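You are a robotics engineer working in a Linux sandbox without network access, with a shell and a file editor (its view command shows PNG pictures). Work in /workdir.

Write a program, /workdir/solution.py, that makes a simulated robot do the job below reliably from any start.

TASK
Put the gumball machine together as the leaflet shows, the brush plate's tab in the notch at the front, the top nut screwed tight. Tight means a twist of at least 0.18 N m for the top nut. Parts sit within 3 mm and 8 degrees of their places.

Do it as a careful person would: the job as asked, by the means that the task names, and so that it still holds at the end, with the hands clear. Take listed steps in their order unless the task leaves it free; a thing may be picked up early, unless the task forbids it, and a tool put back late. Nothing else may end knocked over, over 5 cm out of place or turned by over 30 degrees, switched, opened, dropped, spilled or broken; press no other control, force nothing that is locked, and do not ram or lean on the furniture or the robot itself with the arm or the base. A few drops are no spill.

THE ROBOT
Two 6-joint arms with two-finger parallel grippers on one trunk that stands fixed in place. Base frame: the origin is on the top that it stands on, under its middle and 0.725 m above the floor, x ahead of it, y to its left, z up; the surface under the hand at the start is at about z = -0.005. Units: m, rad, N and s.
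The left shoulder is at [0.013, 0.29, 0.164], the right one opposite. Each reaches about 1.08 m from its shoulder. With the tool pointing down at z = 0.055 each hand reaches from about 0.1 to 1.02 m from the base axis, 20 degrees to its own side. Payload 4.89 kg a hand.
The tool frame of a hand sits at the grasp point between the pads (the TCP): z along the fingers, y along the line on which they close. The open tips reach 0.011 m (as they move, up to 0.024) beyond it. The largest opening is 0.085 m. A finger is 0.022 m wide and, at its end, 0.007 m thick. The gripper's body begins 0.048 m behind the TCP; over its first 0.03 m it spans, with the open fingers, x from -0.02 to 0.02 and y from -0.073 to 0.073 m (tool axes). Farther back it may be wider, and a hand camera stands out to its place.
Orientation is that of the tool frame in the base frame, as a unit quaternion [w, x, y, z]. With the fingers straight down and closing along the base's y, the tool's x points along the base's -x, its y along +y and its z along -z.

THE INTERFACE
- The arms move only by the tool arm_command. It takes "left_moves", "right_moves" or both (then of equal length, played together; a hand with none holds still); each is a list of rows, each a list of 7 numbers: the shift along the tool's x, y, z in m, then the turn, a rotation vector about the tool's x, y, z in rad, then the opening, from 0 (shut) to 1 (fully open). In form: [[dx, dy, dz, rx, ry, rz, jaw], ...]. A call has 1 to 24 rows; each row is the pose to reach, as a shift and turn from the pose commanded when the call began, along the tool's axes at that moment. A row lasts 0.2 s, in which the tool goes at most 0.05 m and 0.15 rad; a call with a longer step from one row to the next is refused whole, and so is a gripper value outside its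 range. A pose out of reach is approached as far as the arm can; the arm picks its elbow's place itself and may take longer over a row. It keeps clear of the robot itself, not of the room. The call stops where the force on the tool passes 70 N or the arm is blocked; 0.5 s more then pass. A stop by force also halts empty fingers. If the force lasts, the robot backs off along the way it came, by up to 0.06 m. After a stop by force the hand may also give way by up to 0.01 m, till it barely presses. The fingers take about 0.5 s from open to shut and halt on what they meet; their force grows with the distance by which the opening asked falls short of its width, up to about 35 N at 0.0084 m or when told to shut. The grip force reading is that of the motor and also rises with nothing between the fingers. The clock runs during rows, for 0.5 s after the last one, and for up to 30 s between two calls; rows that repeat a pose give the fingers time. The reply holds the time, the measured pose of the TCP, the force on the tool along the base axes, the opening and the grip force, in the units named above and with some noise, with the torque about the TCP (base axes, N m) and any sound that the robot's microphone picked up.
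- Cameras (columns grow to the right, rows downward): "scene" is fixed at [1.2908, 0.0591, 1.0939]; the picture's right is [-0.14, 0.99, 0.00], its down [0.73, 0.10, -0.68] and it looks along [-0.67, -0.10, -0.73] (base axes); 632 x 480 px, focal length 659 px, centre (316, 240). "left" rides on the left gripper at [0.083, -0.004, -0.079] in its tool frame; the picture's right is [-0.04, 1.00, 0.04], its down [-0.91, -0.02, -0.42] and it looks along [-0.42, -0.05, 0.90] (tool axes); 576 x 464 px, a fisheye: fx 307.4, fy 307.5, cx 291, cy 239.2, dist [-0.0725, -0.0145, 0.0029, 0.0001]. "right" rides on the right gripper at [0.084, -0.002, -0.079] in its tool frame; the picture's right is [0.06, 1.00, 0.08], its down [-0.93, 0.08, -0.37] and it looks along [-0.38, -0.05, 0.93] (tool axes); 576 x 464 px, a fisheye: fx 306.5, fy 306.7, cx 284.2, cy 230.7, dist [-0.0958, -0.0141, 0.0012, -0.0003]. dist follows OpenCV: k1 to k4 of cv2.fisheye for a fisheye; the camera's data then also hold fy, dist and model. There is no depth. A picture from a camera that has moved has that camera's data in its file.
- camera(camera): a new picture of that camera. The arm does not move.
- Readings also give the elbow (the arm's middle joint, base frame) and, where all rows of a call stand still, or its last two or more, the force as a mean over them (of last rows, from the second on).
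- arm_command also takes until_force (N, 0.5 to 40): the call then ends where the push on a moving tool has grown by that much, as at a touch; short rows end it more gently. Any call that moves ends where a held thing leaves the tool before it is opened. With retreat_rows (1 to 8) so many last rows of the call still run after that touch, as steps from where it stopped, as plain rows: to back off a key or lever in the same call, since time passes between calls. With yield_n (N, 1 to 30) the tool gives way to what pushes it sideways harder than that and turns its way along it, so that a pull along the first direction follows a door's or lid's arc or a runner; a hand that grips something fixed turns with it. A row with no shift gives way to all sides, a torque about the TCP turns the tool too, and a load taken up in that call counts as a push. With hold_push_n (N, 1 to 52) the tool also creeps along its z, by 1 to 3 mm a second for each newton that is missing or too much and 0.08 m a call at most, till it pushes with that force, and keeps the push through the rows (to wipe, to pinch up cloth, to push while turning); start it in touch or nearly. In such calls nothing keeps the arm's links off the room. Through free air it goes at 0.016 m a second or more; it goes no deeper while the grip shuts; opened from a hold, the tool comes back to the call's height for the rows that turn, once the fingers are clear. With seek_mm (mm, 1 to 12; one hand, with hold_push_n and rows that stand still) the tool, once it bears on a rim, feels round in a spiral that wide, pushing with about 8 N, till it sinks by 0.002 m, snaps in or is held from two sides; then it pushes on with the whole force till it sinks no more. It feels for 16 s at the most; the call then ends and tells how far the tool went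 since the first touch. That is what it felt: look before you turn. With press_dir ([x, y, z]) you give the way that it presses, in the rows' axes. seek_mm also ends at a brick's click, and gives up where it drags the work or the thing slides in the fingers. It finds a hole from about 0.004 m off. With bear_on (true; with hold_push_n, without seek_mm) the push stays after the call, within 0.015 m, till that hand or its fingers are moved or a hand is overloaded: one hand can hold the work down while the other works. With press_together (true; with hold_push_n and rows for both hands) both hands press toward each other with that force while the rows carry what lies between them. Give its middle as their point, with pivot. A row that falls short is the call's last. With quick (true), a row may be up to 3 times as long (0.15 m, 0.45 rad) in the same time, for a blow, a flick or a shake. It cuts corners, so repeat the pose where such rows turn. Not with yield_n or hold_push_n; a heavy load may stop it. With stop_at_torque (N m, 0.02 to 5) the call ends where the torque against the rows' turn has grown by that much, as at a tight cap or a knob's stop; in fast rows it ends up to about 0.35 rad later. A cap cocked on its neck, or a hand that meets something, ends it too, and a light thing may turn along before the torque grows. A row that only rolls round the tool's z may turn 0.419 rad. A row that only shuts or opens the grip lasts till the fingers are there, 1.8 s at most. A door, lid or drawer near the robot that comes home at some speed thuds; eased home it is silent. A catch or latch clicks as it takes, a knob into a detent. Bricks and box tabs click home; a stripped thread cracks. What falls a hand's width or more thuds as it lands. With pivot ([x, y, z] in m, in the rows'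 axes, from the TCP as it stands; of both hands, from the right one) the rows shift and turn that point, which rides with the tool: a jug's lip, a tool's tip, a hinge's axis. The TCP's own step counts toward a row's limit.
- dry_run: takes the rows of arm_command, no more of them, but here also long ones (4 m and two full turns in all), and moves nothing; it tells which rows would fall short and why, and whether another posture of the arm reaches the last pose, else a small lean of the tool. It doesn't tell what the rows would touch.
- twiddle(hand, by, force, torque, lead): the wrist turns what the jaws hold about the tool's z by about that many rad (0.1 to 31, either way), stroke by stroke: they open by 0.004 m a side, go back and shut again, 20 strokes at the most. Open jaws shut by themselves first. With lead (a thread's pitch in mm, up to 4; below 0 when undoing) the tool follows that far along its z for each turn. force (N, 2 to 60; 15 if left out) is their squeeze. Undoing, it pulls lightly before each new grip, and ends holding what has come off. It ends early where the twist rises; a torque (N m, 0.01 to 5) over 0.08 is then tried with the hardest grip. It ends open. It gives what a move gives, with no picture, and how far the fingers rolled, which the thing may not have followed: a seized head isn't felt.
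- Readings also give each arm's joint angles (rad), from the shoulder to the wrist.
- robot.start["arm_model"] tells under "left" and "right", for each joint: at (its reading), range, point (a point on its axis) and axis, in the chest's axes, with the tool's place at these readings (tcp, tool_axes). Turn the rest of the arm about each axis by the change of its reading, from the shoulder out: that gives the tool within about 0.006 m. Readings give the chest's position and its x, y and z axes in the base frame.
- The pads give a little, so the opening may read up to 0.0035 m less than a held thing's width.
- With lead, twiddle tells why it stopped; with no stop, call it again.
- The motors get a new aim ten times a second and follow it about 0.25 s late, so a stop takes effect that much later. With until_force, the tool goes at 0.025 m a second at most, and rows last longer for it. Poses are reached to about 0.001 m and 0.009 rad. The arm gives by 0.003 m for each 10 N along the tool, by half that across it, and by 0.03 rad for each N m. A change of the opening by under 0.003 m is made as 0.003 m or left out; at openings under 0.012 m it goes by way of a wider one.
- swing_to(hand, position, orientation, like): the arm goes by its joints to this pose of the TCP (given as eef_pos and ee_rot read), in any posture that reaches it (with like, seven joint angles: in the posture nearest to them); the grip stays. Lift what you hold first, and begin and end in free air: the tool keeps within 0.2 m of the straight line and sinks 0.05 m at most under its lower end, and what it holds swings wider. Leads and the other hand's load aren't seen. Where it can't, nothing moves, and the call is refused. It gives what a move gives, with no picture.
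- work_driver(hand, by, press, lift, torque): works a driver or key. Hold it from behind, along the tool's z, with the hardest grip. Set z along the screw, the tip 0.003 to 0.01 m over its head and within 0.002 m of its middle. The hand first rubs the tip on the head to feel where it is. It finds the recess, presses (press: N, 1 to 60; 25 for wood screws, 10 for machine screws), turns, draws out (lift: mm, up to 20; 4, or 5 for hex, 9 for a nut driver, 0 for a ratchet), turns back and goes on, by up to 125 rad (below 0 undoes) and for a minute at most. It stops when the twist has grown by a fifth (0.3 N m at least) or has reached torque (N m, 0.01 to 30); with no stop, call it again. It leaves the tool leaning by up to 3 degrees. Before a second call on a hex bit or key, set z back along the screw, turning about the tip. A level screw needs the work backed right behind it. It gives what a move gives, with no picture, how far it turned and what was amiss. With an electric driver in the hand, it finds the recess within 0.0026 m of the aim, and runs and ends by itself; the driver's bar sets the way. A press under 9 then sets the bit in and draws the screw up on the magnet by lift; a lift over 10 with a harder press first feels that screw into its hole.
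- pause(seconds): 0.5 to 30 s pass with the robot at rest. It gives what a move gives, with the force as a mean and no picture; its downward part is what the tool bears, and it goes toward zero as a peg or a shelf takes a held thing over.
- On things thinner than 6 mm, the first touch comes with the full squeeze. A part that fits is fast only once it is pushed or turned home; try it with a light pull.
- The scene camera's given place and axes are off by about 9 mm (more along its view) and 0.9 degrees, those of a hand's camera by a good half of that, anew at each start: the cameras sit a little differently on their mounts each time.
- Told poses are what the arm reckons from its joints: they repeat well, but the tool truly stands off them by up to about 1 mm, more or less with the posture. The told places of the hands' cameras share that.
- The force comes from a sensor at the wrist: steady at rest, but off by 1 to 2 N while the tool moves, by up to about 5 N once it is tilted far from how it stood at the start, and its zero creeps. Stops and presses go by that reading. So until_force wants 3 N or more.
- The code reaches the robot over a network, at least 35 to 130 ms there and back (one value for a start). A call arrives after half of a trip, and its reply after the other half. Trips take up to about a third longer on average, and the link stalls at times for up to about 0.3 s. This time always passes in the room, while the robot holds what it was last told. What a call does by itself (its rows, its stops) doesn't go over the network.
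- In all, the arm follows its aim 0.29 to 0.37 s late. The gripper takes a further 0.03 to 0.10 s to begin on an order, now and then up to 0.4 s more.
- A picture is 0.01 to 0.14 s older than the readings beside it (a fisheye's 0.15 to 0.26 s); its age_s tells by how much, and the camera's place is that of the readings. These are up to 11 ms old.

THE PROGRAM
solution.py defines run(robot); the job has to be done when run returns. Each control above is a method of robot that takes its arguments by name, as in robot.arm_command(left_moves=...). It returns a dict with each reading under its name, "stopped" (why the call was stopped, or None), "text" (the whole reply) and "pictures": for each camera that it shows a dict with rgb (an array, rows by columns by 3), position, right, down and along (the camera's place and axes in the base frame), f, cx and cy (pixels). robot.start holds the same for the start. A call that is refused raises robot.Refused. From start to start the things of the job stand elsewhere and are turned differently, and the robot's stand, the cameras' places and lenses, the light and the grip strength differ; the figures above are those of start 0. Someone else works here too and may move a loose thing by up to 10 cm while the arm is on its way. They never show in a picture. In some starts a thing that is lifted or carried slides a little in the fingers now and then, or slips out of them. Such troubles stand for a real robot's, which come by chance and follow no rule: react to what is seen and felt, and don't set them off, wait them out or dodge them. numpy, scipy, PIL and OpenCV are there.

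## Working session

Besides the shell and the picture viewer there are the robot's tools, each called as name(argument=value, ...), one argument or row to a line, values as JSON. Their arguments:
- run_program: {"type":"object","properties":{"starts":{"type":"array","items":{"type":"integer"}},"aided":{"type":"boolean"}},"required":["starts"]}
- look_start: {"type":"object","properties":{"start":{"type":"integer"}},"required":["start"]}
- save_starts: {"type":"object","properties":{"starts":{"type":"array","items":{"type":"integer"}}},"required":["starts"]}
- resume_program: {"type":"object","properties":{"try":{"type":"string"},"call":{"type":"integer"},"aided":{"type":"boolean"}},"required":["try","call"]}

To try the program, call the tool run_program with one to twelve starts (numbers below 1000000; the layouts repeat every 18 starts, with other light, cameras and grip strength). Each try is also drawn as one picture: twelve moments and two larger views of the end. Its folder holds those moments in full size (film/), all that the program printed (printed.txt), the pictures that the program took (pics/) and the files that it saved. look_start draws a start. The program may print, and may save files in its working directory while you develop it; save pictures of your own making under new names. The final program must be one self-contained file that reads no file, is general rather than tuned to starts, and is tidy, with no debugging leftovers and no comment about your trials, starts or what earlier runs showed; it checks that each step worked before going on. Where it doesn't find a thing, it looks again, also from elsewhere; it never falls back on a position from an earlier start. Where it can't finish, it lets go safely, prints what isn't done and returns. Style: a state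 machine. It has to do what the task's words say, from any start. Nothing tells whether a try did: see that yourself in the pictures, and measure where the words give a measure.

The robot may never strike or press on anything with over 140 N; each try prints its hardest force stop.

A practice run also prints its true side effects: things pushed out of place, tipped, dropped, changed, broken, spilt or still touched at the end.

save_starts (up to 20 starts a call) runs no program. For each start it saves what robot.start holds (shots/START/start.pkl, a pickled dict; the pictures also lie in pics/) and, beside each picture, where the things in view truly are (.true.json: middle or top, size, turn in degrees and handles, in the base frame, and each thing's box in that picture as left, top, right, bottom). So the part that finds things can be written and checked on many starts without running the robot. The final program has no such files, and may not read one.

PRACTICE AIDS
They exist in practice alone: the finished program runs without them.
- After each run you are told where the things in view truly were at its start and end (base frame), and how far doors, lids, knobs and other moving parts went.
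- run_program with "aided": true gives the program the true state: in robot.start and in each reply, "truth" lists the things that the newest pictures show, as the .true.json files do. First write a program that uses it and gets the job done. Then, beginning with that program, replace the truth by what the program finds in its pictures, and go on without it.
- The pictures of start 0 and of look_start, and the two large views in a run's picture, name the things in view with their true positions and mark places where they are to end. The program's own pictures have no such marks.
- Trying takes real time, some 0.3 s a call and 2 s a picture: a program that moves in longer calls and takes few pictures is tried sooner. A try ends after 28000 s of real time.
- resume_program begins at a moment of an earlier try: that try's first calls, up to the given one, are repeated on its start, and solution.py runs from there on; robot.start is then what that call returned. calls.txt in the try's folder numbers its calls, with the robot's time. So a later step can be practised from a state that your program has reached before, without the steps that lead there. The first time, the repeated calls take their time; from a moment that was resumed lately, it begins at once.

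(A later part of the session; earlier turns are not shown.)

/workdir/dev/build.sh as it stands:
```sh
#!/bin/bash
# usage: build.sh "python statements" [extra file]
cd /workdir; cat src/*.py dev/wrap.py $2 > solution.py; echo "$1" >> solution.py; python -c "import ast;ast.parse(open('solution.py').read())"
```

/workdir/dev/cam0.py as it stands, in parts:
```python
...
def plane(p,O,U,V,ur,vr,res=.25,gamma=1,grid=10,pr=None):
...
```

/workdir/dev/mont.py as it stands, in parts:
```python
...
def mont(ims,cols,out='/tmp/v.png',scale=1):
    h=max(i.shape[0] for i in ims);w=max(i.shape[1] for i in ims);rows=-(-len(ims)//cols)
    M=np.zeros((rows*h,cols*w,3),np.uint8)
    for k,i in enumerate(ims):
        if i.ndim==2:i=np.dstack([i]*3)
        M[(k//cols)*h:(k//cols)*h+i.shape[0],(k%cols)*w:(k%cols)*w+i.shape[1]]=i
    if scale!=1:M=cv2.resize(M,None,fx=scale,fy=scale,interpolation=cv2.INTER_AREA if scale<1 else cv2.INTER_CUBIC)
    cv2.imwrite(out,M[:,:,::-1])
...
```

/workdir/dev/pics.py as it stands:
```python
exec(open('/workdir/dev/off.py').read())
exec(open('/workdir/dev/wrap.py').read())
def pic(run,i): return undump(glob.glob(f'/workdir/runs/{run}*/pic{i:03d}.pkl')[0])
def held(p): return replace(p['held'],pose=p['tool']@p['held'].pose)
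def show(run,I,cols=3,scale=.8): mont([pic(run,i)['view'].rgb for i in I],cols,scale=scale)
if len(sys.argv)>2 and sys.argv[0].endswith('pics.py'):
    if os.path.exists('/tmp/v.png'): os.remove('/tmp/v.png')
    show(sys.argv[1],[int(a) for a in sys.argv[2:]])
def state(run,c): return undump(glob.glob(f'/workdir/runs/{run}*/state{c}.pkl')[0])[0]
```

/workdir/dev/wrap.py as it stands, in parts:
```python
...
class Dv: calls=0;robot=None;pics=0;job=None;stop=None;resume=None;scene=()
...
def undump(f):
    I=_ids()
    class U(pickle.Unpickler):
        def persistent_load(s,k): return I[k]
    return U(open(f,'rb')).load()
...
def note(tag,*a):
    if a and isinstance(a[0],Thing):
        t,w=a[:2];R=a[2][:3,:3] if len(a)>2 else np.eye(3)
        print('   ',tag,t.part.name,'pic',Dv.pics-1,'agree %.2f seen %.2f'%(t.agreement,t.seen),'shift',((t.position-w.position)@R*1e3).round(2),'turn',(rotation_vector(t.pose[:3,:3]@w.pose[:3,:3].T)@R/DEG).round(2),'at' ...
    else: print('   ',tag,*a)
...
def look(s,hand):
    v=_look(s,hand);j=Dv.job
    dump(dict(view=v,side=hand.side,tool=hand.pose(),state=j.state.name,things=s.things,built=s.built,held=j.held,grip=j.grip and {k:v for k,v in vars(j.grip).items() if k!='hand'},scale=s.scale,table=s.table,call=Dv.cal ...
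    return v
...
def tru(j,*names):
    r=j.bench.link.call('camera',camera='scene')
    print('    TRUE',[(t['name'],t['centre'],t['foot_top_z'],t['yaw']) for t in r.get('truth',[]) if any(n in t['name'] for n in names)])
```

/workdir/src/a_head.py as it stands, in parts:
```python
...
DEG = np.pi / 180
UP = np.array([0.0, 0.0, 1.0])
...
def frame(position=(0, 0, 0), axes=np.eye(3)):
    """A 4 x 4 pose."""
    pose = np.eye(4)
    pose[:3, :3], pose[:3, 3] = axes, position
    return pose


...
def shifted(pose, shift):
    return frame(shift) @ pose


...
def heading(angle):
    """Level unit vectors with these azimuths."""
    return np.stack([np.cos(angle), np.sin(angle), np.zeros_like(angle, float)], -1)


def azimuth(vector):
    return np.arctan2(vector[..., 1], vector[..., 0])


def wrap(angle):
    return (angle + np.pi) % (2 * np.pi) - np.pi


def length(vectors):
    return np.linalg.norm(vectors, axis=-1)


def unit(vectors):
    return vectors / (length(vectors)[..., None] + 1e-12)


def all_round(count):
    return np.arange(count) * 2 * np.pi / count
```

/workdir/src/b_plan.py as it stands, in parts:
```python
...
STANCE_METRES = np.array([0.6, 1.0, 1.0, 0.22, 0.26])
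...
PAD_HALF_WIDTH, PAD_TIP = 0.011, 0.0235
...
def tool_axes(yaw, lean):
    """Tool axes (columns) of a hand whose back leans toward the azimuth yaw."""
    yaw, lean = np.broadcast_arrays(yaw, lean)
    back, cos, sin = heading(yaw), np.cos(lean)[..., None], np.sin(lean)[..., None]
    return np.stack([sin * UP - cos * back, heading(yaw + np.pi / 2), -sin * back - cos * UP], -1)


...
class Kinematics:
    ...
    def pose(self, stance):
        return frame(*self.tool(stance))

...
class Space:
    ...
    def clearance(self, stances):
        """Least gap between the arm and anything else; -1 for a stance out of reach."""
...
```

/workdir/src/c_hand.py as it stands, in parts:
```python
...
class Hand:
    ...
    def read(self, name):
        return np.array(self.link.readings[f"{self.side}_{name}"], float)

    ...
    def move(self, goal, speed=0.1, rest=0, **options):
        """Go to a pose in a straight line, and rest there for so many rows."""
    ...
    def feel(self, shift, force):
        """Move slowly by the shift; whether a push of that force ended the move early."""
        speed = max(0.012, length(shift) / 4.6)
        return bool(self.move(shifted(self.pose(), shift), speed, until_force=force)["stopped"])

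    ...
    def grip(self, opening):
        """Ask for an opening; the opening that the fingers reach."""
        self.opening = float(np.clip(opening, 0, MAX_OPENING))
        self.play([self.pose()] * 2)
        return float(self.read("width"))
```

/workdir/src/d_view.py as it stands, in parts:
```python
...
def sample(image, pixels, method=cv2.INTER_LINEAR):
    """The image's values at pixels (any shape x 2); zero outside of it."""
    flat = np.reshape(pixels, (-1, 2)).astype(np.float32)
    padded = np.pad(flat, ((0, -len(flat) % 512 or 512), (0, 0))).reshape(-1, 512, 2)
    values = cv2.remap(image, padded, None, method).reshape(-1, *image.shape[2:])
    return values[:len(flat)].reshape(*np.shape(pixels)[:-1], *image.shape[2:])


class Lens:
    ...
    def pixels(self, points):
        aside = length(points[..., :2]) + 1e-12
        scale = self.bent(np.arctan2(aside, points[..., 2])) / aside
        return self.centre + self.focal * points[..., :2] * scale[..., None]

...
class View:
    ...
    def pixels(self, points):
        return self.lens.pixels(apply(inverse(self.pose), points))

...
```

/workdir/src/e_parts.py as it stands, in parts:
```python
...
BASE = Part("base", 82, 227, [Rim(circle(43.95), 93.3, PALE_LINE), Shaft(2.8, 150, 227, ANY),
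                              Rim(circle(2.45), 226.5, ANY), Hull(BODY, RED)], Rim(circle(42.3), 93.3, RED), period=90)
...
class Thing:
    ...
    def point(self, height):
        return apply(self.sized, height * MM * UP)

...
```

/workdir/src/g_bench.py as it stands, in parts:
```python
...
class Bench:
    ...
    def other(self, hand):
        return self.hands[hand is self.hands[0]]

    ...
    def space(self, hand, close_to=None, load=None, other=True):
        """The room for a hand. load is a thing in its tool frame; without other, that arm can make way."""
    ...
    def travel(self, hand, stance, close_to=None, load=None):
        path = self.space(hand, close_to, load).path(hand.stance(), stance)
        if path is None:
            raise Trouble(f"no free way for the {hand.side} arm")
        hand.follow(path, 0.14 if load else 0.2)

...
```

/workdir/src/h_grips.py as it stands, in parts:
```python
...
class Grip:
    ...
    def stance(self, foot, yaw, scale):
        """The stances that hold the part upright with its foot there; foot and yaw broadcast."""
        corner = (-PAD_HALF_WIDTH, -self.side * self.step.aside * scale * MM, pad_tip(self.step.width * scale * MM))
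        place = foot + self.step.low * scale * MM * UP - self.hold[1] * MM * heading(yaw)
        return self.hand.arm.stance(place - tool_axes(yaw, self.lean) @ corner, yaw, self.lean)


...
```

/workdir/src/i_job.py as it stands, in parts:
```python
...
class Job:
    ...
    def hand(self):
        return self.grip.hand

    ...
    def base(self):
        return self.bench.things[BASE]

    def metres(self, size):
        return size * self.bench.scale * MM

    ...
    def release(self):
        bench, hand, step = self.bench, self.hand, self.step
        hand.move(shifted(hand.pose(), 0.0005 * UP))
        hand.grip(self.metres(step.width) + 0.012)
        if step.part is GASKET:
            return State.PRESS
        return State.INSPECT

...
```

```bash
cd /workdir && cat runs/020*/printed.txt | cut -c1-230; ls runs/020*
```

```text
[call 0 t 0 real 0] 0 SURVEY
[call 31 t 78 real 69] 3 CHOOSE
    grip right {'hold': (56, 2), 'side': -1, 'pick_yaw': 322, 'place_yaw': 330}
[call 31 t 78 real 69] 3 APPROACH
    seen gasket pic 13 agree 0.97 seen 0.55 shift [ 1.13 -0.13  0.  ] turn [0. 0. 0.] at [ 0.7624 -0.3487 -0.0042]
    seen gasket pic 14 agree 0.90 seen 0.72 shift [ 0.24 -0.21  0.  ] turn [0. 0. 0.] at [ 0.7627 -0.3489 -0.0042]
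[call 36 t 91 real 79] 3 GRASP
    width 0.0084 0.008738614828892917
    held gasket pic 15 agree 0.94 seen 0.65 shift [-0.46  0.59 -1.11] turn [-0.35 -0.44  0.  ] at [ 0.7627 -0.3482 -0.0053]
    held gasket pic 16 agree 0.87 seen 0.65 shift [-0.29  0.14 -0.82] turn [ 0.02 -0.33  0.  ] at [ 0.763  -0.3479  0.0939]
[call 44 t 102 real 89] 3 CARRY
[call 46 t 111 real 99] 3 AIM
    held gasket pic 17 agree 0.79 seen 0.65 shift [ 0.42 -0.36  0.74] turn [0.13 0.73 0.  ] at [ 0.3392 -0.1699  0.2682]
    base base pic 19 agree 0.82 seen 1.45 shift [ 0.02  0.03 -1.18] turn [ 0.    0.   -0.32] at [ 0.3391 -0.1694 -0.0054]
      single base pic 19 agree 0.75 seen 0.66 shift [ 0.1  -0.01  0.  ] turn [ 0.    0.   -0.23] at [ 0.3392 -0.1694 -0.0054]
      single base pic 19 agree 0.88 seen 0.79 shift [-0.03 -0.06  0.  ] turn [0.   0.   0.12] at [ 0.3391 -0.1694 -0.0054]
    held gasket pic 20 agree 0.79 seen 0.65 shift [0.09 0.38 0.02] turn [ 0.13 -0.17 -0.  ] at [ 0.3391 -0.1693  0.2651]
[call 55 t 126 real 118] 3 LOWER
    held gasket pic 22 agree 0.85 seen 0.65 shift [-0.33 -0.04  0.4 ] turn [ 0.23 -0.15  0.  ] at [ 0.3385 -0.1689  0.1005]
    collar base pic 22 agree 0.72 seen 0.40 shift [-0.26  1.28  0.  ] turn [0. 0. 0.] at [ 0.3389 -0.1681 -0.0054]
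    lower 90.8 [ 0.8 -2.2 -1.7] [ 0.41  0.36 -0.22] [ 0.3232 -0.222 ]
    TRUE [('gasket', [0.34, -0.169, 0.095], [0.09, 0.1], 105.0)]
[call 61 t 132 real 127] 3 RELEASE
[call 63 t 135 real 129] 3 PRESS
    press 80.5300904983136 [ 0.6 -2.2 -3.1]
    TRUE [('gasket', [0.34, -0.17, 0.087], [0.068, 0.107], 106.0)]
    press 94.23020228309714 [ 0.8 -1.7 -4.2]
    TRUE [('gasket', [0.34, -0.17, 0.087], [0.068, 0.105], 106.0)]
    press 79.02870838491265 [ 0.9 -2.2 -3.1]
    TRUE [('gasket', [0.34, -0.17, 0.086], [0.066, 0.106], 106.0)]
    press 93.47951122639668 [ 1.5 -2.1 -3.7]
    TRUE [('gasket', [0.34, -0.17, 0.086], [0.066, 0.105], 106.0)]
[call 85 t 167 real 156] 3 INSPECT
    TRUE [('gasket', [0.34, -0.17, 0.086], [0.066, 0.105], 106.0)]
[call 88 t 170 real 159] 4 CHOOSE
    grip right {'hold': (42, -1), 'side': -1, 'pick_yaw': 60, 'place_yaw': 375}
[call 88 t 170 real 159] 4 APPROACH
    seen globe pic 25 agree 0.84 seen 0.82 shift [-1.18  1.24  0.  ] turn [0. 0. 0.] at [ 0.1743  0.133  -0.0042]
    seen globe pic 26 agree 0.64 seen 0.79 shift [0.41 0.37 0.  ] turn [0. 0. 0.] at [ 0.1747  0.1334 -0.0042]
[call 93 t 180 real 167] 4 GRASP
    width 0.0043 0.004262738940923374
    held globe pic 27 agree 0.69 seen 0.59 shift [ 1.25  0.7  -1.26] turn [ 0.69 -0.29  0.  ] at [ 0.1747  0.1348 -0.0055]
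    held globe pic 28 agree 0.64 seen 0.58 shift [-0.01 -0.54  0.11] turn [-0.22  0.02 -0.  ] at [0.1746 0.1346 0.0955]
[call 101 t 191 real 177] 4 CARRY
[call 103 t 198 real 185] 4 AIM
    held globe pic 29 agree 0.59 seen 0.59 shift [ 0.56 -0.41 -0.46] turn [-0.35 -0.3  -0.  ] at [ 0.3393 -0.1684  0.2666]
    base base pic 31 agree 0.64 seen 1.95 shift [ 0.14 -0.23  1.1 ] turn [0.   0.   0.04] at [ 0.3393 -0.1696 -0.0043]
      single base pic 31 agree 0.58 seen 0.95 shift [0.05 0.08 0.  ] turn [ 0.    0.   -0.38] at [ 0.3393 -0.1695 -0.0043]
      single base pic 31 agree 0.70 seen 1.00 shift [-0.01 -0.02  0.  ] turn [0.   0.   0.18] at [ 0.3393 -0.1696 -0.0043]
    held globe pic 32 agree 0.59 seen 0.58 shift [ 0.05  0.02 -0.1 ] turn [0.18 0.04 0.  ] at [ 0.3391 -0.1683  0.2678]
[call 112 t 208 real 201] 4 LOWER
    held globe pic 34 agree 0.52 seen 0.60 shift [-1.62 -0.19  0.06] turn [-0.01  0.94  0.  ] at [ 0.3376 -0.17    0.1016]
    collar base pic 34 agree 0.65 seen 0.57 shift [ 0.23 -0.49  0.  ] turn [0. 0. 0.] at [ 0.3395 -0.1701 -0.0043]
    lower 88.3 [ 1.2  0.3 -4.2] [-0.14  0.28 -0.06] [ 0.3602 -0.217 ]
    lower 87.6 [ 0.9  0.2 -4.7] [-0.15  0.32 -0.06] [ 0.3607 -0.2159]
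    lower 87.0 [ 1.6 -0.1 -4. ] [-0.08  0.29 -0.09] [ 0.3605 -0.2169]
    lower 87.6 [ 1.5  0.1 -4.5] [-0.15  0.36 -0.07] [ 0.3596 -0.2162]
    lower 87.0 [ 1.4  0.2 -4.9] [-0.16  0.37 -0.06] [ 0.3596 -0.2169]
    lower 85.9 [ 1.7  0.4 -4.8] [-0.17  0.41 -0.05] [ 0.3602 -0.2178]
    lower 85.9 [ 1.6  0.4 -4.7] [-0.17  0.39 -0.06] [ 0.3605 -0.2176]
    lower 86.1 [ 1.2  0.7 -4.5] [-0.19  0.34 -0.02] [ 0.3604 -0.2173]
    lower 85.9 [ 1.5  0.5 -4.5] [-0.19  0.34 -0.05] [ 0.3599 -0.2167]
    lower 85.8 [ 1.   0.4 -4.9] [-0.18  0.33 -0.04] [ 0.3596 -0.2183]
    lower 85.2 [ 1.4  0.9 -4.6] [-0.18  0.35 -0.03] [ 0.3593 -0.2184]
    lower 85.2 [ 1.5  0.6 -4.8] [-0.17  0.4  -0.05] [ 0.3605 -0.2186]
    lower 85.1 [ 1.1 -0.3 -4. ] [-0.17  0.4  -0.03] [ 0.3617 -0.2171]
    lower 85.5 [ 1.8  0.2 -4.1] [-0.15  0.35 -0.09] [ 0.3614 -0.2173]
    lower 85.1 [ 1.3  0.7 -4.7] [-0.19  0.35 -0.04] [ 0.3614 -0.217 ]
    lower 85.0 [ 1.7  0.  -4.4] [-0.11  0.39 -0.08] [ 0.3608 -0.2158]
    lower 85.1 [ 1.4  0.2 -4.6] [-0.13  0.34 -0.06] [ 0.3595 -0.2167]
    lower 85.1 [ 1.6  0.4 -4.9] [-0.18  0.37 -0.08] [ 0.3583 -0.2169]
    lower 84.9 [ 1.6  0.4 -4.9] [-0.17  0.38 -0.04] [ 0.3587 -0.2176]
    lower 84.1 [ 1.5  0.  -4.3] [-0.09  0.34 -0.09] [ 0.3589 -0.2185]
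    TRUE [('globe', [0.339, -0.171, 0.148], [0.086, 0.21], 19.0)]
[call 156 t 264 real 271] 4 RELEASE
[call 158 t 267 real 274] 4 INSPECT
    TRUE [('globe', [0.339, -0.173, 0.146], [0.08, 0.211], 20.0)]
[call 161 t 270 real 277] 5 CHOOSE
    grip right {'hold': (50, 4), 'side': 0, 'pick_yaw': 338, 'place_yaw': 382}
[call 161 t 270 real 277] 5 APPROACH
    seen lid pic 37 agree 1.00 seen 1.00 shift [-0.16  0.24  0.  ] turn [0. 0. 0.] at [ 0.4618 -0.4263 -0.0042]
    seen lid pic 38 agree 1.00 seen 0.96 shift [0.28 0.02 0.  ] turn [0. 0. 0.] at [ 0.4621 -0.4262 -0.0042]
[call 165 t 276 real 282] 5 GRASP
    width 0.0256 0.02536329669849408
    held lid pic 39 agree 1.00 seen 0.67 shift [-0.25 -0.06 -0.87] turn [-0.05  0.06  0.  ] at [ 0.4618 -0.4262 -0.0051]
    held lid pic 40 agree 0.76 seen 0.67 shift [ 0.04 -0.08 -0.37] turn [ 0.13 -0.44 -0.  ] at [ 0.4619 -0.4259  0.0953]
[call 173 t 287 real 293] 5 CARRY
[call 175 t 295 real 301] 5 AIM
    held lid pic 41 agree 0.67 seen 0.68 shift [-0.79 -0.11 -0.17] turn [-0.22 -1.76  0.  ] at [ 0.3381 -0.1697  0.2675]
    base base pic 43 agree 0.72 seen 1.05 shift [-0.1   0.32 -1.17] turn [0.   0.   0.87] at [ 0.3392 -0.1693 -0.0054]
      single base pic 43 agree 0.78 seen 0.48 shift [-0.15 -0.22  0.  ] turn [ 0.    0.   -1.72] at [ 0.339  -0.1695 -0.0054]
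      single base pic 43 agree 0.68 seen 0.57 shift [0.23 0.03 0.  ] turn [0.   0.   0.98] at [ 0.3394 -0.1692 -0.0054]
    held lid pic 44 agree 0.67 seen 0.68 shift [-0.11  0.07 -0.34] turn [-0.4  -0.26  0.  ] at [ 0.339  -0.1692  0.2665]
[call 184 t 310 real 321] 5 LOWER
    held lid pic 46 agree 0.67 seen 0.68 shift [0.29 0.15 0.54] turn [-0.18  0.84 -0.  ] at [ 0.3395 -0.1688  0.2428]
    lower 208.1 [ 1.7  0.8 -4.2] [-0.12  0.43 -0.08] [ 0.3471 -0.1668]
    lower 208.9 [ 0.5  0.6 -3.9] [-0.14  0.43 -0.06] [ 0.3478 -0.166 ]
    lower 202.0 [-0.1  2.2 -4. ] [-0.16  0.46  0.  ] [ 0.3468 -0.1668]
    lower 203.0 [-1.3  2.  -5.9] [-0.13  0.53 -0.1 ] [ 0.3471 -0.167 ]
    lower 202.5 [-1.2  1.1 -5.3] [-0.1   0.49 -0.12] [ 0.3471 -0.1664]
    lower 199.9 [ 1.8  0.9 -4.4] [-0.19  0.44 -0.04] [ 0.3468 -0.1663]
    lower 199.6 [-0.7  1.4 -4.9] [-0.13  0.43 -0.03] [ 0.3471 -0.1663]
    lower 199.3 [-1.  -1.5 -6.2] [-0.2   0.57 -0.05] [ 0.3472 -0.1661]
    lower 198.7 [-1.2 -1.8 -5.9] [-0.18  0.59 -0.08] [ 0.3469 -0.1656]
    lower 200.4 [ 1.2  0.8 -4.7] [-0.19  0.44 -0.03] [ 0.3465 -0.1661]
    lower 199.8 [ 1.1  0.7 -4.1] [-0.12  0.39 -0.08] [ 0.3468 -0.1665]
    lower 198.7 [ 1.5  0.8 -3.8] [-0.11  0.47 -0.09] [ 0.3468 -0.1669]
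    lower 199.2 [-1.2  0.9 -5.4] [-0.09  0.48 -0.15] [ 0.3471 -0.1664]
    lower 199.7 [-2.3 -1.5 -6. ] [-0.22  0.54 -0.02] [ 0.3472 -0.1659]
    lower 200.4 [-2.5 -1.8 -6.2] [-0.17  0.52 -0.13] [ 0.3477 -0.1652]
    lower 201.6 [-2.4 -2.6 -6.3] [-0.21  0.52 -0.09] [ 0.347  -0.1656]
    lower 201.4 [ 0.3 -2.5 -5.8] [-0.25  0.47 -0.05] [ 0.3468 -0.1654]
    lower 200.9 [ 0.9 -2.7 -5.9] [-0.24  0.48 -0.06] [ 0.3463 -0.1652]
    lower 199.7 [ 1.9 -0.4 -4.7] [-0.14  0.44 -0.13] [ 0.3459 -0.1654]
    lower 198.3 [ 1.7  0.5 -3.7] [-0.11  0.47 -0.11] [ 0.3457 -0.1666]
    lower 198.5 [ 2.3  1.2 -3.3] [-0.13  0.48 -0.08] [ 0.3463 -0.167 ]
    lower 200.4 [ 1.6  1.  -4.4] [-0.1   0.39 -0.11] [ 0.346  -0.1671]
    lower 199.6 [-0.6  5.1 -5.9] [-0.08  0.43 -0.09] [ 0.347 -0.167]
    lower 201.6 [-1.9  2.7 -5.8] [-0.13  0.48 -0.07] [ 0.3472 -0.1668]
    lower 198.8 [-4.   3.5 -5.9] [-0.08  0.51 -0.1 ] [ 0.3474 -0.1664]
    lower 200.8 [-4.1  2.2 -5.8] [-0.11  0.51 -0.12] [ 0.3489 -0.1664]
    lower 201.4 [-3.5 -1.7 -6.1] [-0.2   0.47 -0.07] [ 0.3481 -0.1658]
    lower 199.2 [-3.3 -2.2 -6. ] [-0.16  0.42 -0.06] [ 0.3485 -0.1651]
    lower 201.9 [-1.6 -4.5 -6.1] [-0.22  0.49 -0.07] [ 0.3477 -0.1651]
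    lower 199.5 [ 0.  -6.  -5.6] [-0.24  0.41 -0.04] [ 0.3467 -0.1645]
    lower 200.5 [ 0.2 -5.5 -7.2] [-0.3   0.52 -0.04] [ 0.3464 -0.1648]
    lower 201.4 [ 1.3 -2.5 -5.5] [-0.21  0.43 -0.05] [ 0.3463 -0.1646]
    lower 199.5 [ 2.8 -3.2 -5.8] [-0.26  0.38 -0.05] [ 0.3462 -0.165 ]
    lower 200.3 [ 4.3 -0.7 -5.2] [-0.16  0.3  -0.03] [ 0.3452 -0.1651]
    lower 201.3 [ 6.1 -0.4 -5. ] [-0.12  0.33 -0.12] [ 0.3453 -0.1661]
    lower 201.7 [ 6.1  3.1 -5.4] [-0.1   0.26 -0.04] [ 0.3447 -0.1668]
    lower 199.2 [ 4.2  5.1 -5.6] [-0.06  0.38 -0.1 ] [ 0.3454 -0.1668]
    lower 200.9 [ 4.6  6.5 -6.4] [-0.01  0.45 -0.13] [ 0.3455 -0.1677]
    lower 201.5 [ 1.9  6.8 -6.3] [-0.02  0.45 -0.12] [ 0.3459 -0.1682]
    lower 201.0 [-0.3  5.6 -6.2] [-0.07  0.5  -0.12] [ 0.3474 -0.1688]
    TRUE [('gumball machine lid', [0.341, -0.172, 0.227], [0.209, 0.244], -180.0)]
[call 269 t 415 real 517] 5 RELEASE
[call 271 t 418 real 521] 5 INSPECT
    TRUE [('gumball machine lid', [0.339, -0.168, 0.221], [0.196, 0.246], -178.0)]
[call 274 t 420 real 524] 6 CHOOSE
    grip left {'hold': (0, -11), 'side': 0, 'pick_yaw': 292, 'place_yaw': 300}
[call 274 t 420 real 524] 6 APPROACH
    seen top nut pic 49 agree 0.96 seen 1.00 shift [-0.32  0.22  0.  ] turn [0. 0. 0.] at [ 0.1471 -0.052  -0.0042]
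    seen top nut pic 50 agree 0.62 seen 1.00 shift [-0.04 -0.22  0.  ] turn [0. 0. 0.] at [ 0.1471 -0.0523 -0.0042]
[call 279 t 432 real 533] 6 GRASP
    width 0.0256 0.02557643364554025
    held top nut pic 51 agree 0.75 seen 0.77 shift [-1.   -0.12  1.18] turn [-0.6   0.55  0.  ] at [ 0.1466 -0.0514 -0.003 ]
    held top nut pic 52 agree 0.79 seen 0.77 shift [-0.51 -0.27 -0.04] turn [-0.26  0.29  0.  ] at [ 0.1463 -0.0511  0.0981]
[call 287 t 442 real 543] 6 CARRY
[call 288 t 448 real 548] 6 AIM
    held top nut pic 53 agree 0.71 seen 0.81 shift [-0.37 -0.19  0.63] turn [-0.29  0.24 -0.  ] at [ 0.3394 -0.1684  0.2672]
    base base pic 55 agree 0.38 seen 2.00 shift [-0.57  0.03  1.97] turn [ 0.    0.   -0.45] at [ 0.3386 -0.1692 -0.0035]
      single base pic 55 agree 0.27 seen 1.00 shift [0.5  0.15 0.  ] turn [ 0.    0.   -0.63] at [ 0.3391 -0.1691 -0.0035]
      single base pic 55 agree 0.50 seen 1.00 shift [-0.04 -0.08  0.  ] turn [0.   0.   0.14] at [ 0.3386 -0.1693 -0.0035]
    held top nut pic 56 agree 0.71 seen 0.81 shift [ 0.42 -0.13 -0.36] turn [-0.11 -0.08 -0.  ] at [ 0.339  -0.17    0.2674]
[call 297 t 460 real 563] 6 LOWER
    held top nut pic 58 agree 0.78 seen 0.81 shift [ 0.2  -0.3  -0.23] turn [-0.17 -0.18  0.  ] at [ 0.3386 -0.169   0.2437]
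    lower 228.8 [ 0.3 -0.1  0.5] [-0.01  0.    0.01] [ 0.3388 -0.1708]
    TRUE [('top nut', [0.339, -0.17, 0.251], [0.238, 0.264], 169.0)]
[call 303 t 465 real 570] 6 TIGHTEN
['time: 469.7'] 228.8 [ 0.3389 -0.1692  0.2658] [1.2 0.1 3.7] [ 0.01 -0.09 -0.01]
    TRUE [('top nut', [0.338, -0.169, 0.251], [0.238, 0.264], -53.0)]
['time: 474.7'] 228.5 [ 0.3384 -0.1703  0.2655] [-2.2 -1.3  5.7] [-0.02  0.08  0.02]
    TRUE [('top nut', [0.339, -0.17, 0.25], [0.237, 0.263], 169.0)]
['time: 479.6'] 228.6 [ 0.3372 -0.1691  0.2656] [-1.  -0.9  3.3] [ 0.01  0.05 -0.01]
    TRUE [('top nut', [0.337, -0.17, 0.251], [0.238, 0.264], 32.0)]
pull False 230.19403729869 [-0.1  0.1 -0.4]
calls.txt
film
film.png
pic000.pkl
pic001.pkl
pic002.pkl
pic003.pkl
pic004.pkl
pic005.pkl
pic006.pkl
pic007.pkl
pic008.pkl
pic009.pkl
pic010.pkl
pic011.pkl
pic012.pkl
pic013.pkl
pic014.pkl
pic015.pkl
pic016.pkl
pic017.pkl
pic018.pkl
pic019.pkl
pic020.pkl
pic021.pkl
pic022.pkl
pic023.pkl
pic024.pkl
pic025.pkl
pic026.pkl
pic027.pkl
pic028.pkl
pic029.pkl
pic030.pkl
pic031.pkl
pic032.pkl
pic033.pkl
pic034.pkl
pic035.pkl
pic036.pkl
pic037.pkl
pic038.pkl
pic039.pkl
pic040.pkl
pic041.pkl
pic042.pkl
pic043.pkl
pic044.pkl
pic045.pkl
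pic046.pkl
pic047.pkl
pic048.pkl
pic049.pkl
pic050.pkl
pic051.pkl
pic052.pkl
pic053.pkl
pic054.pkl
pic055.pkl
pic056.pkl
pic057.pkl
pic058.pkl
pic059.pkl
pics
printed.txt
replies.txt
solution.py
state0.pkl
state101.pkl
state103.pkl
state112.pkl
state156.pkl
state158.pkl
state161.pkl
state165.pkl
state173.pkl
state175.pkl
state184.pkl
state269.pkl
state271.pkl
state274.pkl
state279.pkl
state287.pkl
state288.pkl
state297.pkl
state303.pkl
state31.pkl
state36.pkl
state44.pkl
state46.pkl
state55.pkl
state61.pkl
state63.pkl
state85.pkl
state88.pkl
state93.pkl
```

View /tmp/l.png

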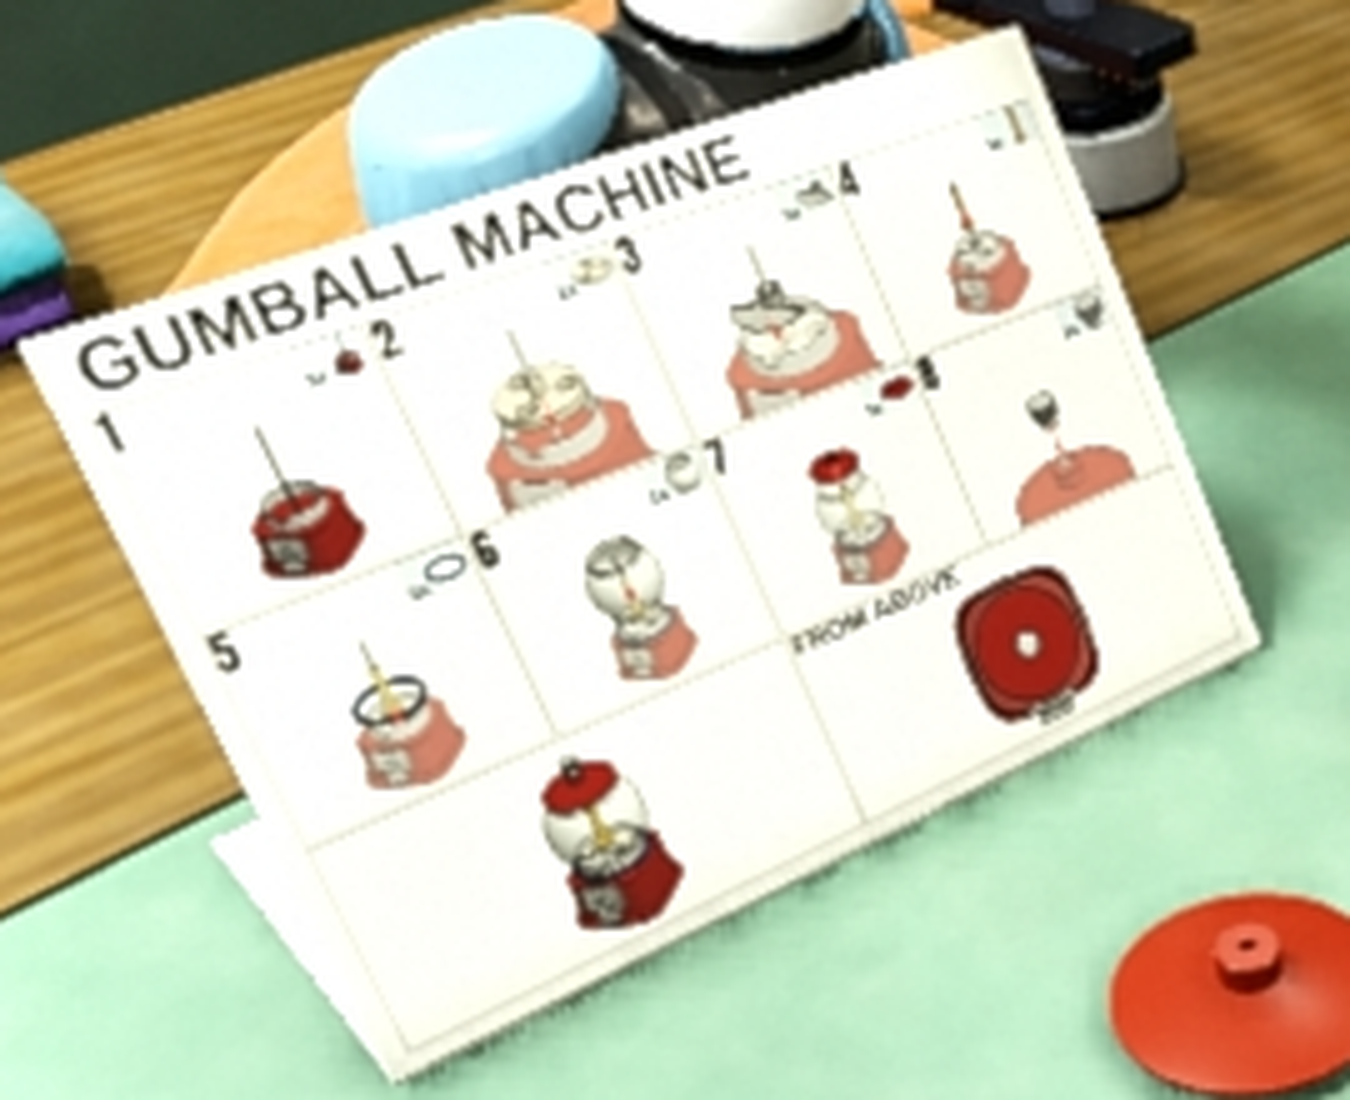

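```bash
cd /workdir && python dev/pics.py 020 22 23 24 30 31 36
```

```text
(no output)
```

View /tmp/v.png

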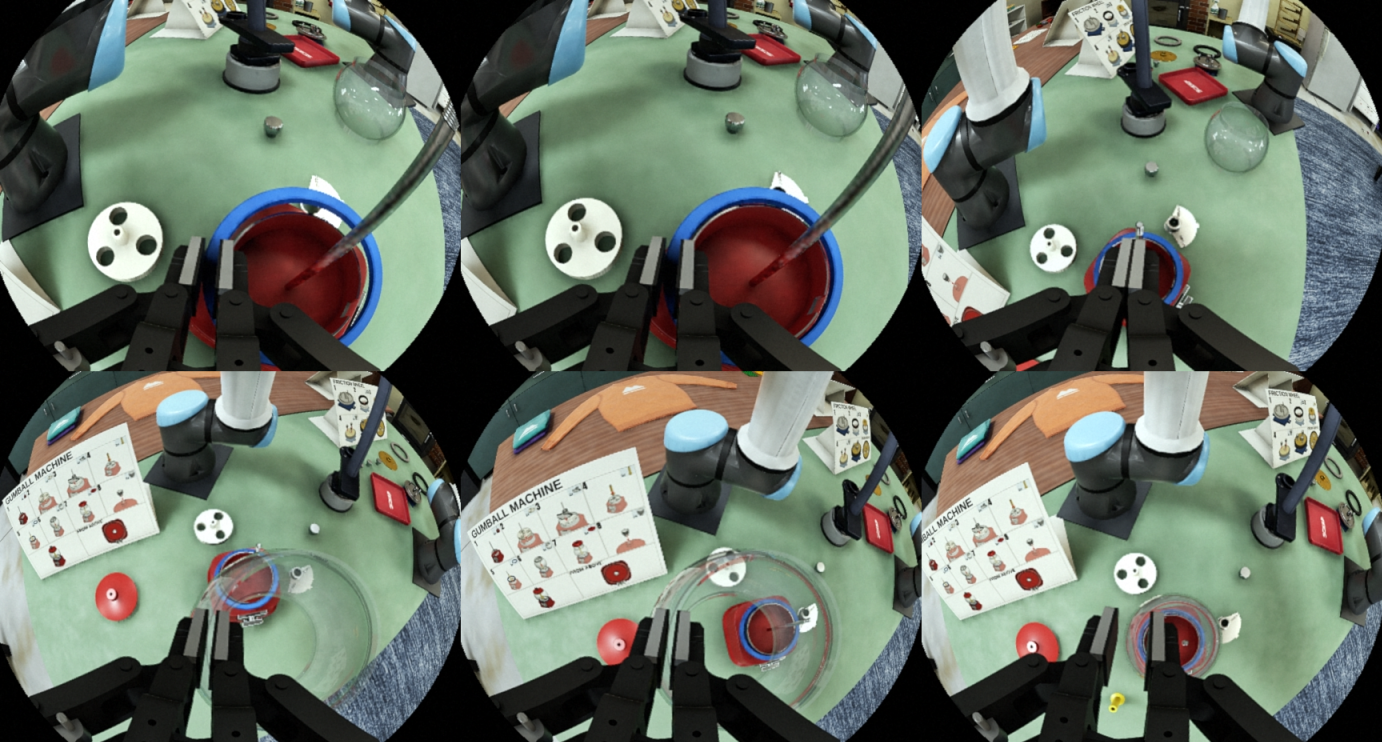

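```bash
cd /workdir && rm -f /tmp/v.png && cat > /tmp/t.py <<'E'
exec(open('/workdir/dev/pics.py').read())
ims=[]
for run in ('020','017','018','014','019'):
    for f in sorted(glob.glob(f'/workdir/runs/{run}*/pic*.pkl')):
        try: p=undump(f)
        except Exception as e: print(run,e);break
        if BASE not in p['things']: continue
        b=p['things'][BASE];v=p['view'];c=b.point(80);d=v.eye-c
        el=np.degrees(np.arcsin(unit(d)[2]));u=v.pixels(c)
        if el<50 and length(d)<.42 and sample(v.clear,u[None],cv2.INTER_NEAREST)[0]: print(f[-22:],p['state'],len(p['built']),round(el),length(d).round(3),u.round())
E
python /tmp/t.py
```

```text
/020_start1/pic025.pkl APPROACH 4 41 0.403 [ 94. 150.]
/020_start1/pic026.pkl APPROACH 4 33 0.366 [ 72. 121.]
/020_start1/pic027.pkl GRASP 4 28 0.348 [ 61. 104.]
/020_start1/pic028.pkl GRASP 4 41 0.405 [ 94. 149.]
/020_start1/pic037.pkl APPROACH 5 30 0.341 [471. 136.]
/020_start1/pic038.pkl APPROACH 5 20 0.313 [491.  92.]
/020_start1/pic039.pkl GRASP 5 14 0.302 [501.  69.]
/020_start1/pic040.pkl GRASP 5 30 0.342 [468. 136.]
/018_start1/pic026.pkl APPROACH 4 40 0.41 [ 95. 175.]
/018_start1/pic027.pkl APPROACH 4 32 0.372 [ 76. 138.]
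/018_start1/pic028.pkl GRASP 4 27 0.356 [ 66. 122.]
/018_start1/pic029.pkl GRASP 4 39 0.411 [ 95. 173.]
/018_start1/pic039.pkl APPROACH 5 31 0.341 [469. 135.]
/018_start1/pic040.pkl APPROACH 5 20 0.314 [491.  95.]
/018_start1/pic041.pkl GRASP 5 14 0.302 [503.  69.]
/018_start1/pic042.pkl GRASP 5 30 0.341 [469. 136.]
/014_start0/pic066.pkl APPROACH 3 26 0.374 [411.  31.]
/014_start0/pic069.pkl GRASP 3 26 0.376 [410.  32.]
/014_start0/pic084.pkl APPROACH 4 41 0.352 [84. 38.]
/014_start0/pic087.pkl GRASP 4 41 0.354 [83. 36.]
```

```bash
cd /workdir && cat > /tmp/common.py <<'E'
def side_look(B,hand,point,distance,lean=-45,prefer=None):
    yaws=all_round(48);leans=np.full(48,lean*DEG);axes=tool_axes(yaws,leans)
    eyes=point-distance*axes@hand.mount[:3,2]
    st=hand.arm.stance(eyes-axes@hand.mount[:3,3],yaws,leans);room=B.space(hand).clearance(st)
    w=4*np.minimum(room,.03)-.06*length((st-hand.stance())*STANCE_METRES)-9*(room<.01)
    if prefer is not None: w-=.3*np.abs(wrap(azimuth(eyes-point)-prefer))
    B.travel(hand,st[np.argmax(w)]);v=B.look(hand);print('    side pic',Dv.pics-1,'az',azimuth(v.eye-point)/DEG);return v
E
cat > /tmp/probe.py <<'E'
def probe(j):
    B=j.bench;h=j.hand;o=B.other(h)
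    side_look(B,o,j.base.point(80),.24)
    tru(j,'gasket')
    j.release()
    tru(j,'gasket');B.look(o)
    axes=tool_axes(j.grip.place_yaw,j.grip.lean)
    def tips_at(aside,height): return frame(j.base.point(height)+aside-axes@(-PAD_HALF_WIDTH,0,PAD_TIP),axes)
    h.move(shifted(h.pose(),0.012*UP));h.grip(0)
    tru(j,'gasket');B.look(o)
    for side,z in zip(j.grip.side*np.array([-1,1,-1,1,-1,1]),(90,86,82,78,70,70)):
        aside=side*(j.metres(45.1)+0.0155)*axes[:,1]
        h.move(tips_at(aside,104),rest=2)
        r=h.feel(j.metres(z-104)*UP,6)
        note("press",r,(h.pose()[2,3]-tips_at(aside,0)[2,3])/j.metres(1),h.read("force"))
        B.look(o);B.look(h)
        h.move(tips_at(aside,104));tru(j,"gasket")
        h.move(tips_at(0.04*heading(j.grip.place_yaw),106))
E
dev/build.sh "Dv.resume=('020',61)" "/tmp/common.py /tmp/probe.py"; sed -n 55,66p runs/020*/calls.txt | cut -c1-150
```

```text
55 125.7 s camera
56 128.7 s arm_command
57 128.8 s camera
58 130.3 s arm_command
59 131.9 s arm_command
60 132.0 s camera
61 132.2 s camera
62 133.2 s arm_command
63 134.6 s arm_command
64 135.6 s arm_command
65 137.0 s arm_command
66 138.4 s arm_command
```

resume_program(
  try="020_start1",
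  call=61,
  aided=true,
)

```text
start 1: the program ran to its end; ended at 147 s after 16 calls; force stops 0; side effects: gum base is still touched; picture: runs/021_start1/film.png
truly, at the start (base frame, m): candy wheel middle [0.226, -0.279, 0.009], turned 146.0 degrees; brush plate middle [0.273, -0.051, 0.004], turned 157.0 degrees; rod sleeve middle [0.496, -0.221, 0.037], turned 144.0 degrees; gasket middle [0.762, -0.349, -0.001], turned 98.0 degrees; globe middle [0.175, 0.133, 0.056], turned 65.0 degrees; gumball machine lid middle [0.462, -0.427, 0.011], turned 150.0 degrees; top nut middle [0.147, -0.052, 0.007], turned 162.0 degrees; leaflet middle [0.338, -0.6, 0.118], turned 130.0 degrees; gumball machine base middle [0.345, -0.166, 0.116], turned 121.0 degrees
truly, at the end (base frame, m): candy wheel middle [0.226, -0.279, 0.009], turned 146.0 degrees; brush plate middle [0.273, -0.051, 0.004], turned 157.0 degrees; rod sleeve middle [0.496, -0.221, 0.037], turned 144.0 degrees; gasket middle [0.374, -0.112, 0.118], turned 126.0 degrees; globe middle [0.175, 0.133, 0.056], turned 65.0 degrees; gumball machine lid middle [0.462, -0.427, 0.011], turned 150.0 degrees; top nut middle [0.147, -0.052, 0.007], turned 162.0 degrees; gumball machine base middle [0.379, -0.096, 0.138], turned 142.0 degrees
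    side pic 24 az 122.48789640503414
    TRUE [('gasket', [0.34, -0.169, 0.095], [0.09, 0.101], 105.0)]
    TRUE [('gasket', [0.34, -0.17, 0.094], [0.089, 0.099], 105.0)]
    TRUE [('gasket', [0.34, -0.17, 0.094], [0.089, 0.099], 105.0)]
    press True 112.43446040808345 [  4.  -12.1   5. ]
Traceback (most recent call last):
  File "solution.py", line 1759, in run
    try: (probe if 'probe' in globals() else Job.run)(Dv.job)
         ~~~~~~~~~~~~~~~~~~~~~~~~~~~~~~~~~~~~~~~~~~~~^^^^^^^^
  File "solution.py", line 1787, in probe
    h.move(tips_at(aside,104));tru(j,"gasket")
    ~~~~~~^^^^^^^^^^^^^^^^^^^^
  File "solution.py", line 451, in move
    return self.play(poses + [goal] * rest, **options)
           ~~~~~~~~~^^^^^^^^^^^^^^^^^^^^^^^^^^^^^^^^^^
  File "solution.py", line 441, in play
    raise Trouble(f"the {self.side} arm fell short")
<run_path>.Trouble: the right arm fell short
```

```bash
cd /workdir && rm -f /tmp/v.png && cat >> dev/pics.py <<'E'
def sideview(p,h=(60,110),r=70,res=.2,g=5,c=None):
    v=p['view'];b=p['things'][BASE];s=p['scale'];c=b.position if c is None else c;a=azimuth(v.eye-c)
    return plane(dict(rgb=v.rgb),c,s*heading(a+np.pi/2),s*UP,(-r,r),h,res,.8,g,v.pixels)
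E
cat > /tmp/t.py <<'E'
exec(open('/workdir/dev/pics.py').read())
mont([sideview(pic('021',i),(35,120),g=10) for i in (24,25)]+[pic('021',24)['view'].rgb],2)
E
python /tmp/t.py
```

```text
(no output)
```

View /tmp/v.png

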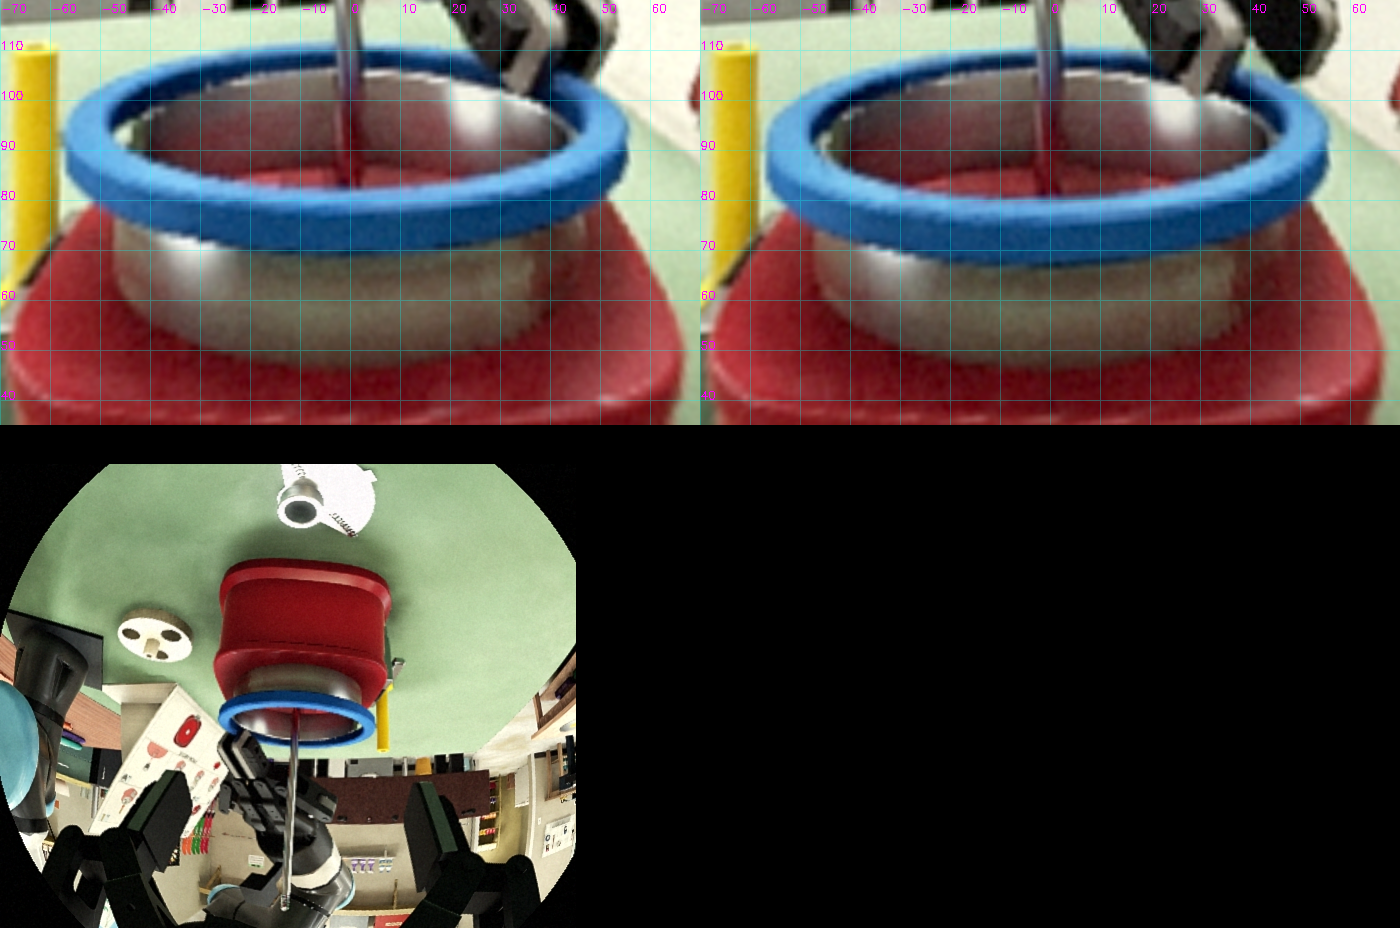

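```bash
cd /workdir && cat > /tmp/probe.py <<'E'
def probe(j):
    B=j.bench;h=j.hand;o=B.other(h)
    side_look(B,o,j.base.point(80),.24,prefer=j.grip.place_yaw+np.pi)
    j.release()
    axes=tool_axes(j.grip.place_yaw,j.grip.lean)
    def tips_at(aside,height): return frame(j.base.point(height)+aside-axes@(-PAD_HALF_WIDTH,0,PAD_TIP),axes)
    h.move(shifted(h.pose(),0.012*UP));h.grip(0)
    tru(j,'gasket');B.look(o)
    for side,z in zip(j.grip.side*np.array([-1,1,-1,1,-1,1]),(91,86,81,70,70,70)):
        h.move(tips_at(0.04*heading(j.grip.place_yaw),106))
        aside=side*(j.metres(45.1)+0.0155)*axes[:,1]
        h.move(tips_at(aside,104),rest=2)
        f=h.read('force')
        r=h.feel(j.metres(z-104)*UP,6)
        note("press",r,(h.pose()[2,3]-tips_at(aside,0)[2,3])/j.metres(1),h.read("force")-f,Dv.pics)
        B.look(o)
        h.move(tips_at(aside,104));tru(j,"gasket")
E
dev/build.sh "Dv.resume=('020',61)" "/tmp/common.py /tmp/probe.py"
```

```text
(no output)
```

resume_program(
  try="020_start1",
  call=61,
  aided=true,
)

```text
start 1: the program ran to its end; ended at 186 s after 44 calls; force stops 0; side effects: the hand isn't clear of gum gasket; picture: runs/022_start1/film.png
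truly, at the start (base frame, m): candy wheel middle [0.226, -0.279, 0.009], turned 146.0 degrees; brush plate middle [0.273, -0.051, 0.004], turned 157.0 degrees; rod sleeve middle [0.496, -0.221, 0.037], turned 144.0 degrees; gasket middle [0.762, -0.349, -0.001], turned 98.0 degrees; globe middle [0.175, 0.133, 0.056], turned 65.0 degrees; gumball machine lid middle [0.462, -0.427, 0.011], turned 150.0 degrees; top nut middle [0.147, -0.052, 0.007], turned 162.0 degrees; leaflet middle [0.338, -0.6, 0.118], turned 130.0 degrees; gumball machine base middle [0.345, -0.166, 0.116], turned 121.0 degrees
truly, at the end (base frame, m): candy wheel middle [0.226, -0.279, 0.009], turned 146.0 degrees; brush plate middle [0.273, -0.051, 0.004], turned 157.0 degrees; rod sleeve middle [0.496, -0.221, 0.037], turned 144.0 degrees; gasket middle [0.34, -0.17, 0.088], turned 105.0 degrees; globe middle [0.175, 0.133, 0.056], turned 65.0 degrees; gumball machine lid middle [0.462, -0.427, 0.011], turned 150.0 degrees; top nut middle [0.147, -0.052, 0.007], turned 162.0 degrees; gumball machine base middle [0.345, -0.166, 0.116], turned 121.0 degrees; leaflet middle [0.338, -0.6, 0.118], turned 130.0 degrees
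    side pic 24 az 145.09732565932669
    TRUE [('gasket', [0.34, -0.17, 0.094], [0.089, 0.099], 105.0)]
    press False 91.69661996673305 [0.4 1.3 2.7] 26
    TRUE [('gasket', [0.34, -0.17, 0.093], [0.084, 0.101], 105.0)]
    press True 88.31851021158096 [ 0.1 -0.5  0.3] 27
    TRUE [('gasket', [0.34, -0.17, 0.091], [0.085, 0.096], 105.0)]
    press True 92.0719654950833 [0.1 0.2 0.2] 28
    TRUE [('gasket', [0.34, -0.17, 0.09], [0.085, 0.095], 105.0)]
    press True 91.97812911299573 [ 0.   0.4 -0.2] 29
    TRUE [('gasket', [0.34, -0.17, 0.09], [0.085, 0.095], 105.0)]
    press True 86.06643704147955 [-0.2  0.  -0.3] 30
    TRUE [('gasket', [0.34, -0.17, 0.089], [0.082, 0.095], 105.0)]
    press True 92.0719654950833 [-0.3 -0.7 -0.6] 31
    TRUE [('gasket', [0.34, -0.17, 0.088], [0.082, 0.093], 105.0)]
```

```bash
cd /workdir && rm -f /tmp/v.png; cat > /tmp/t.py <<'E'
exec(open('/workdir/dev/pics.py').read())
mont([sideview(pic('022',i),(40,120),g=10,r=75,res=.22) for i in range(26,32)],2)
E
python /tmp/t.py
```

```text
(no output)
```

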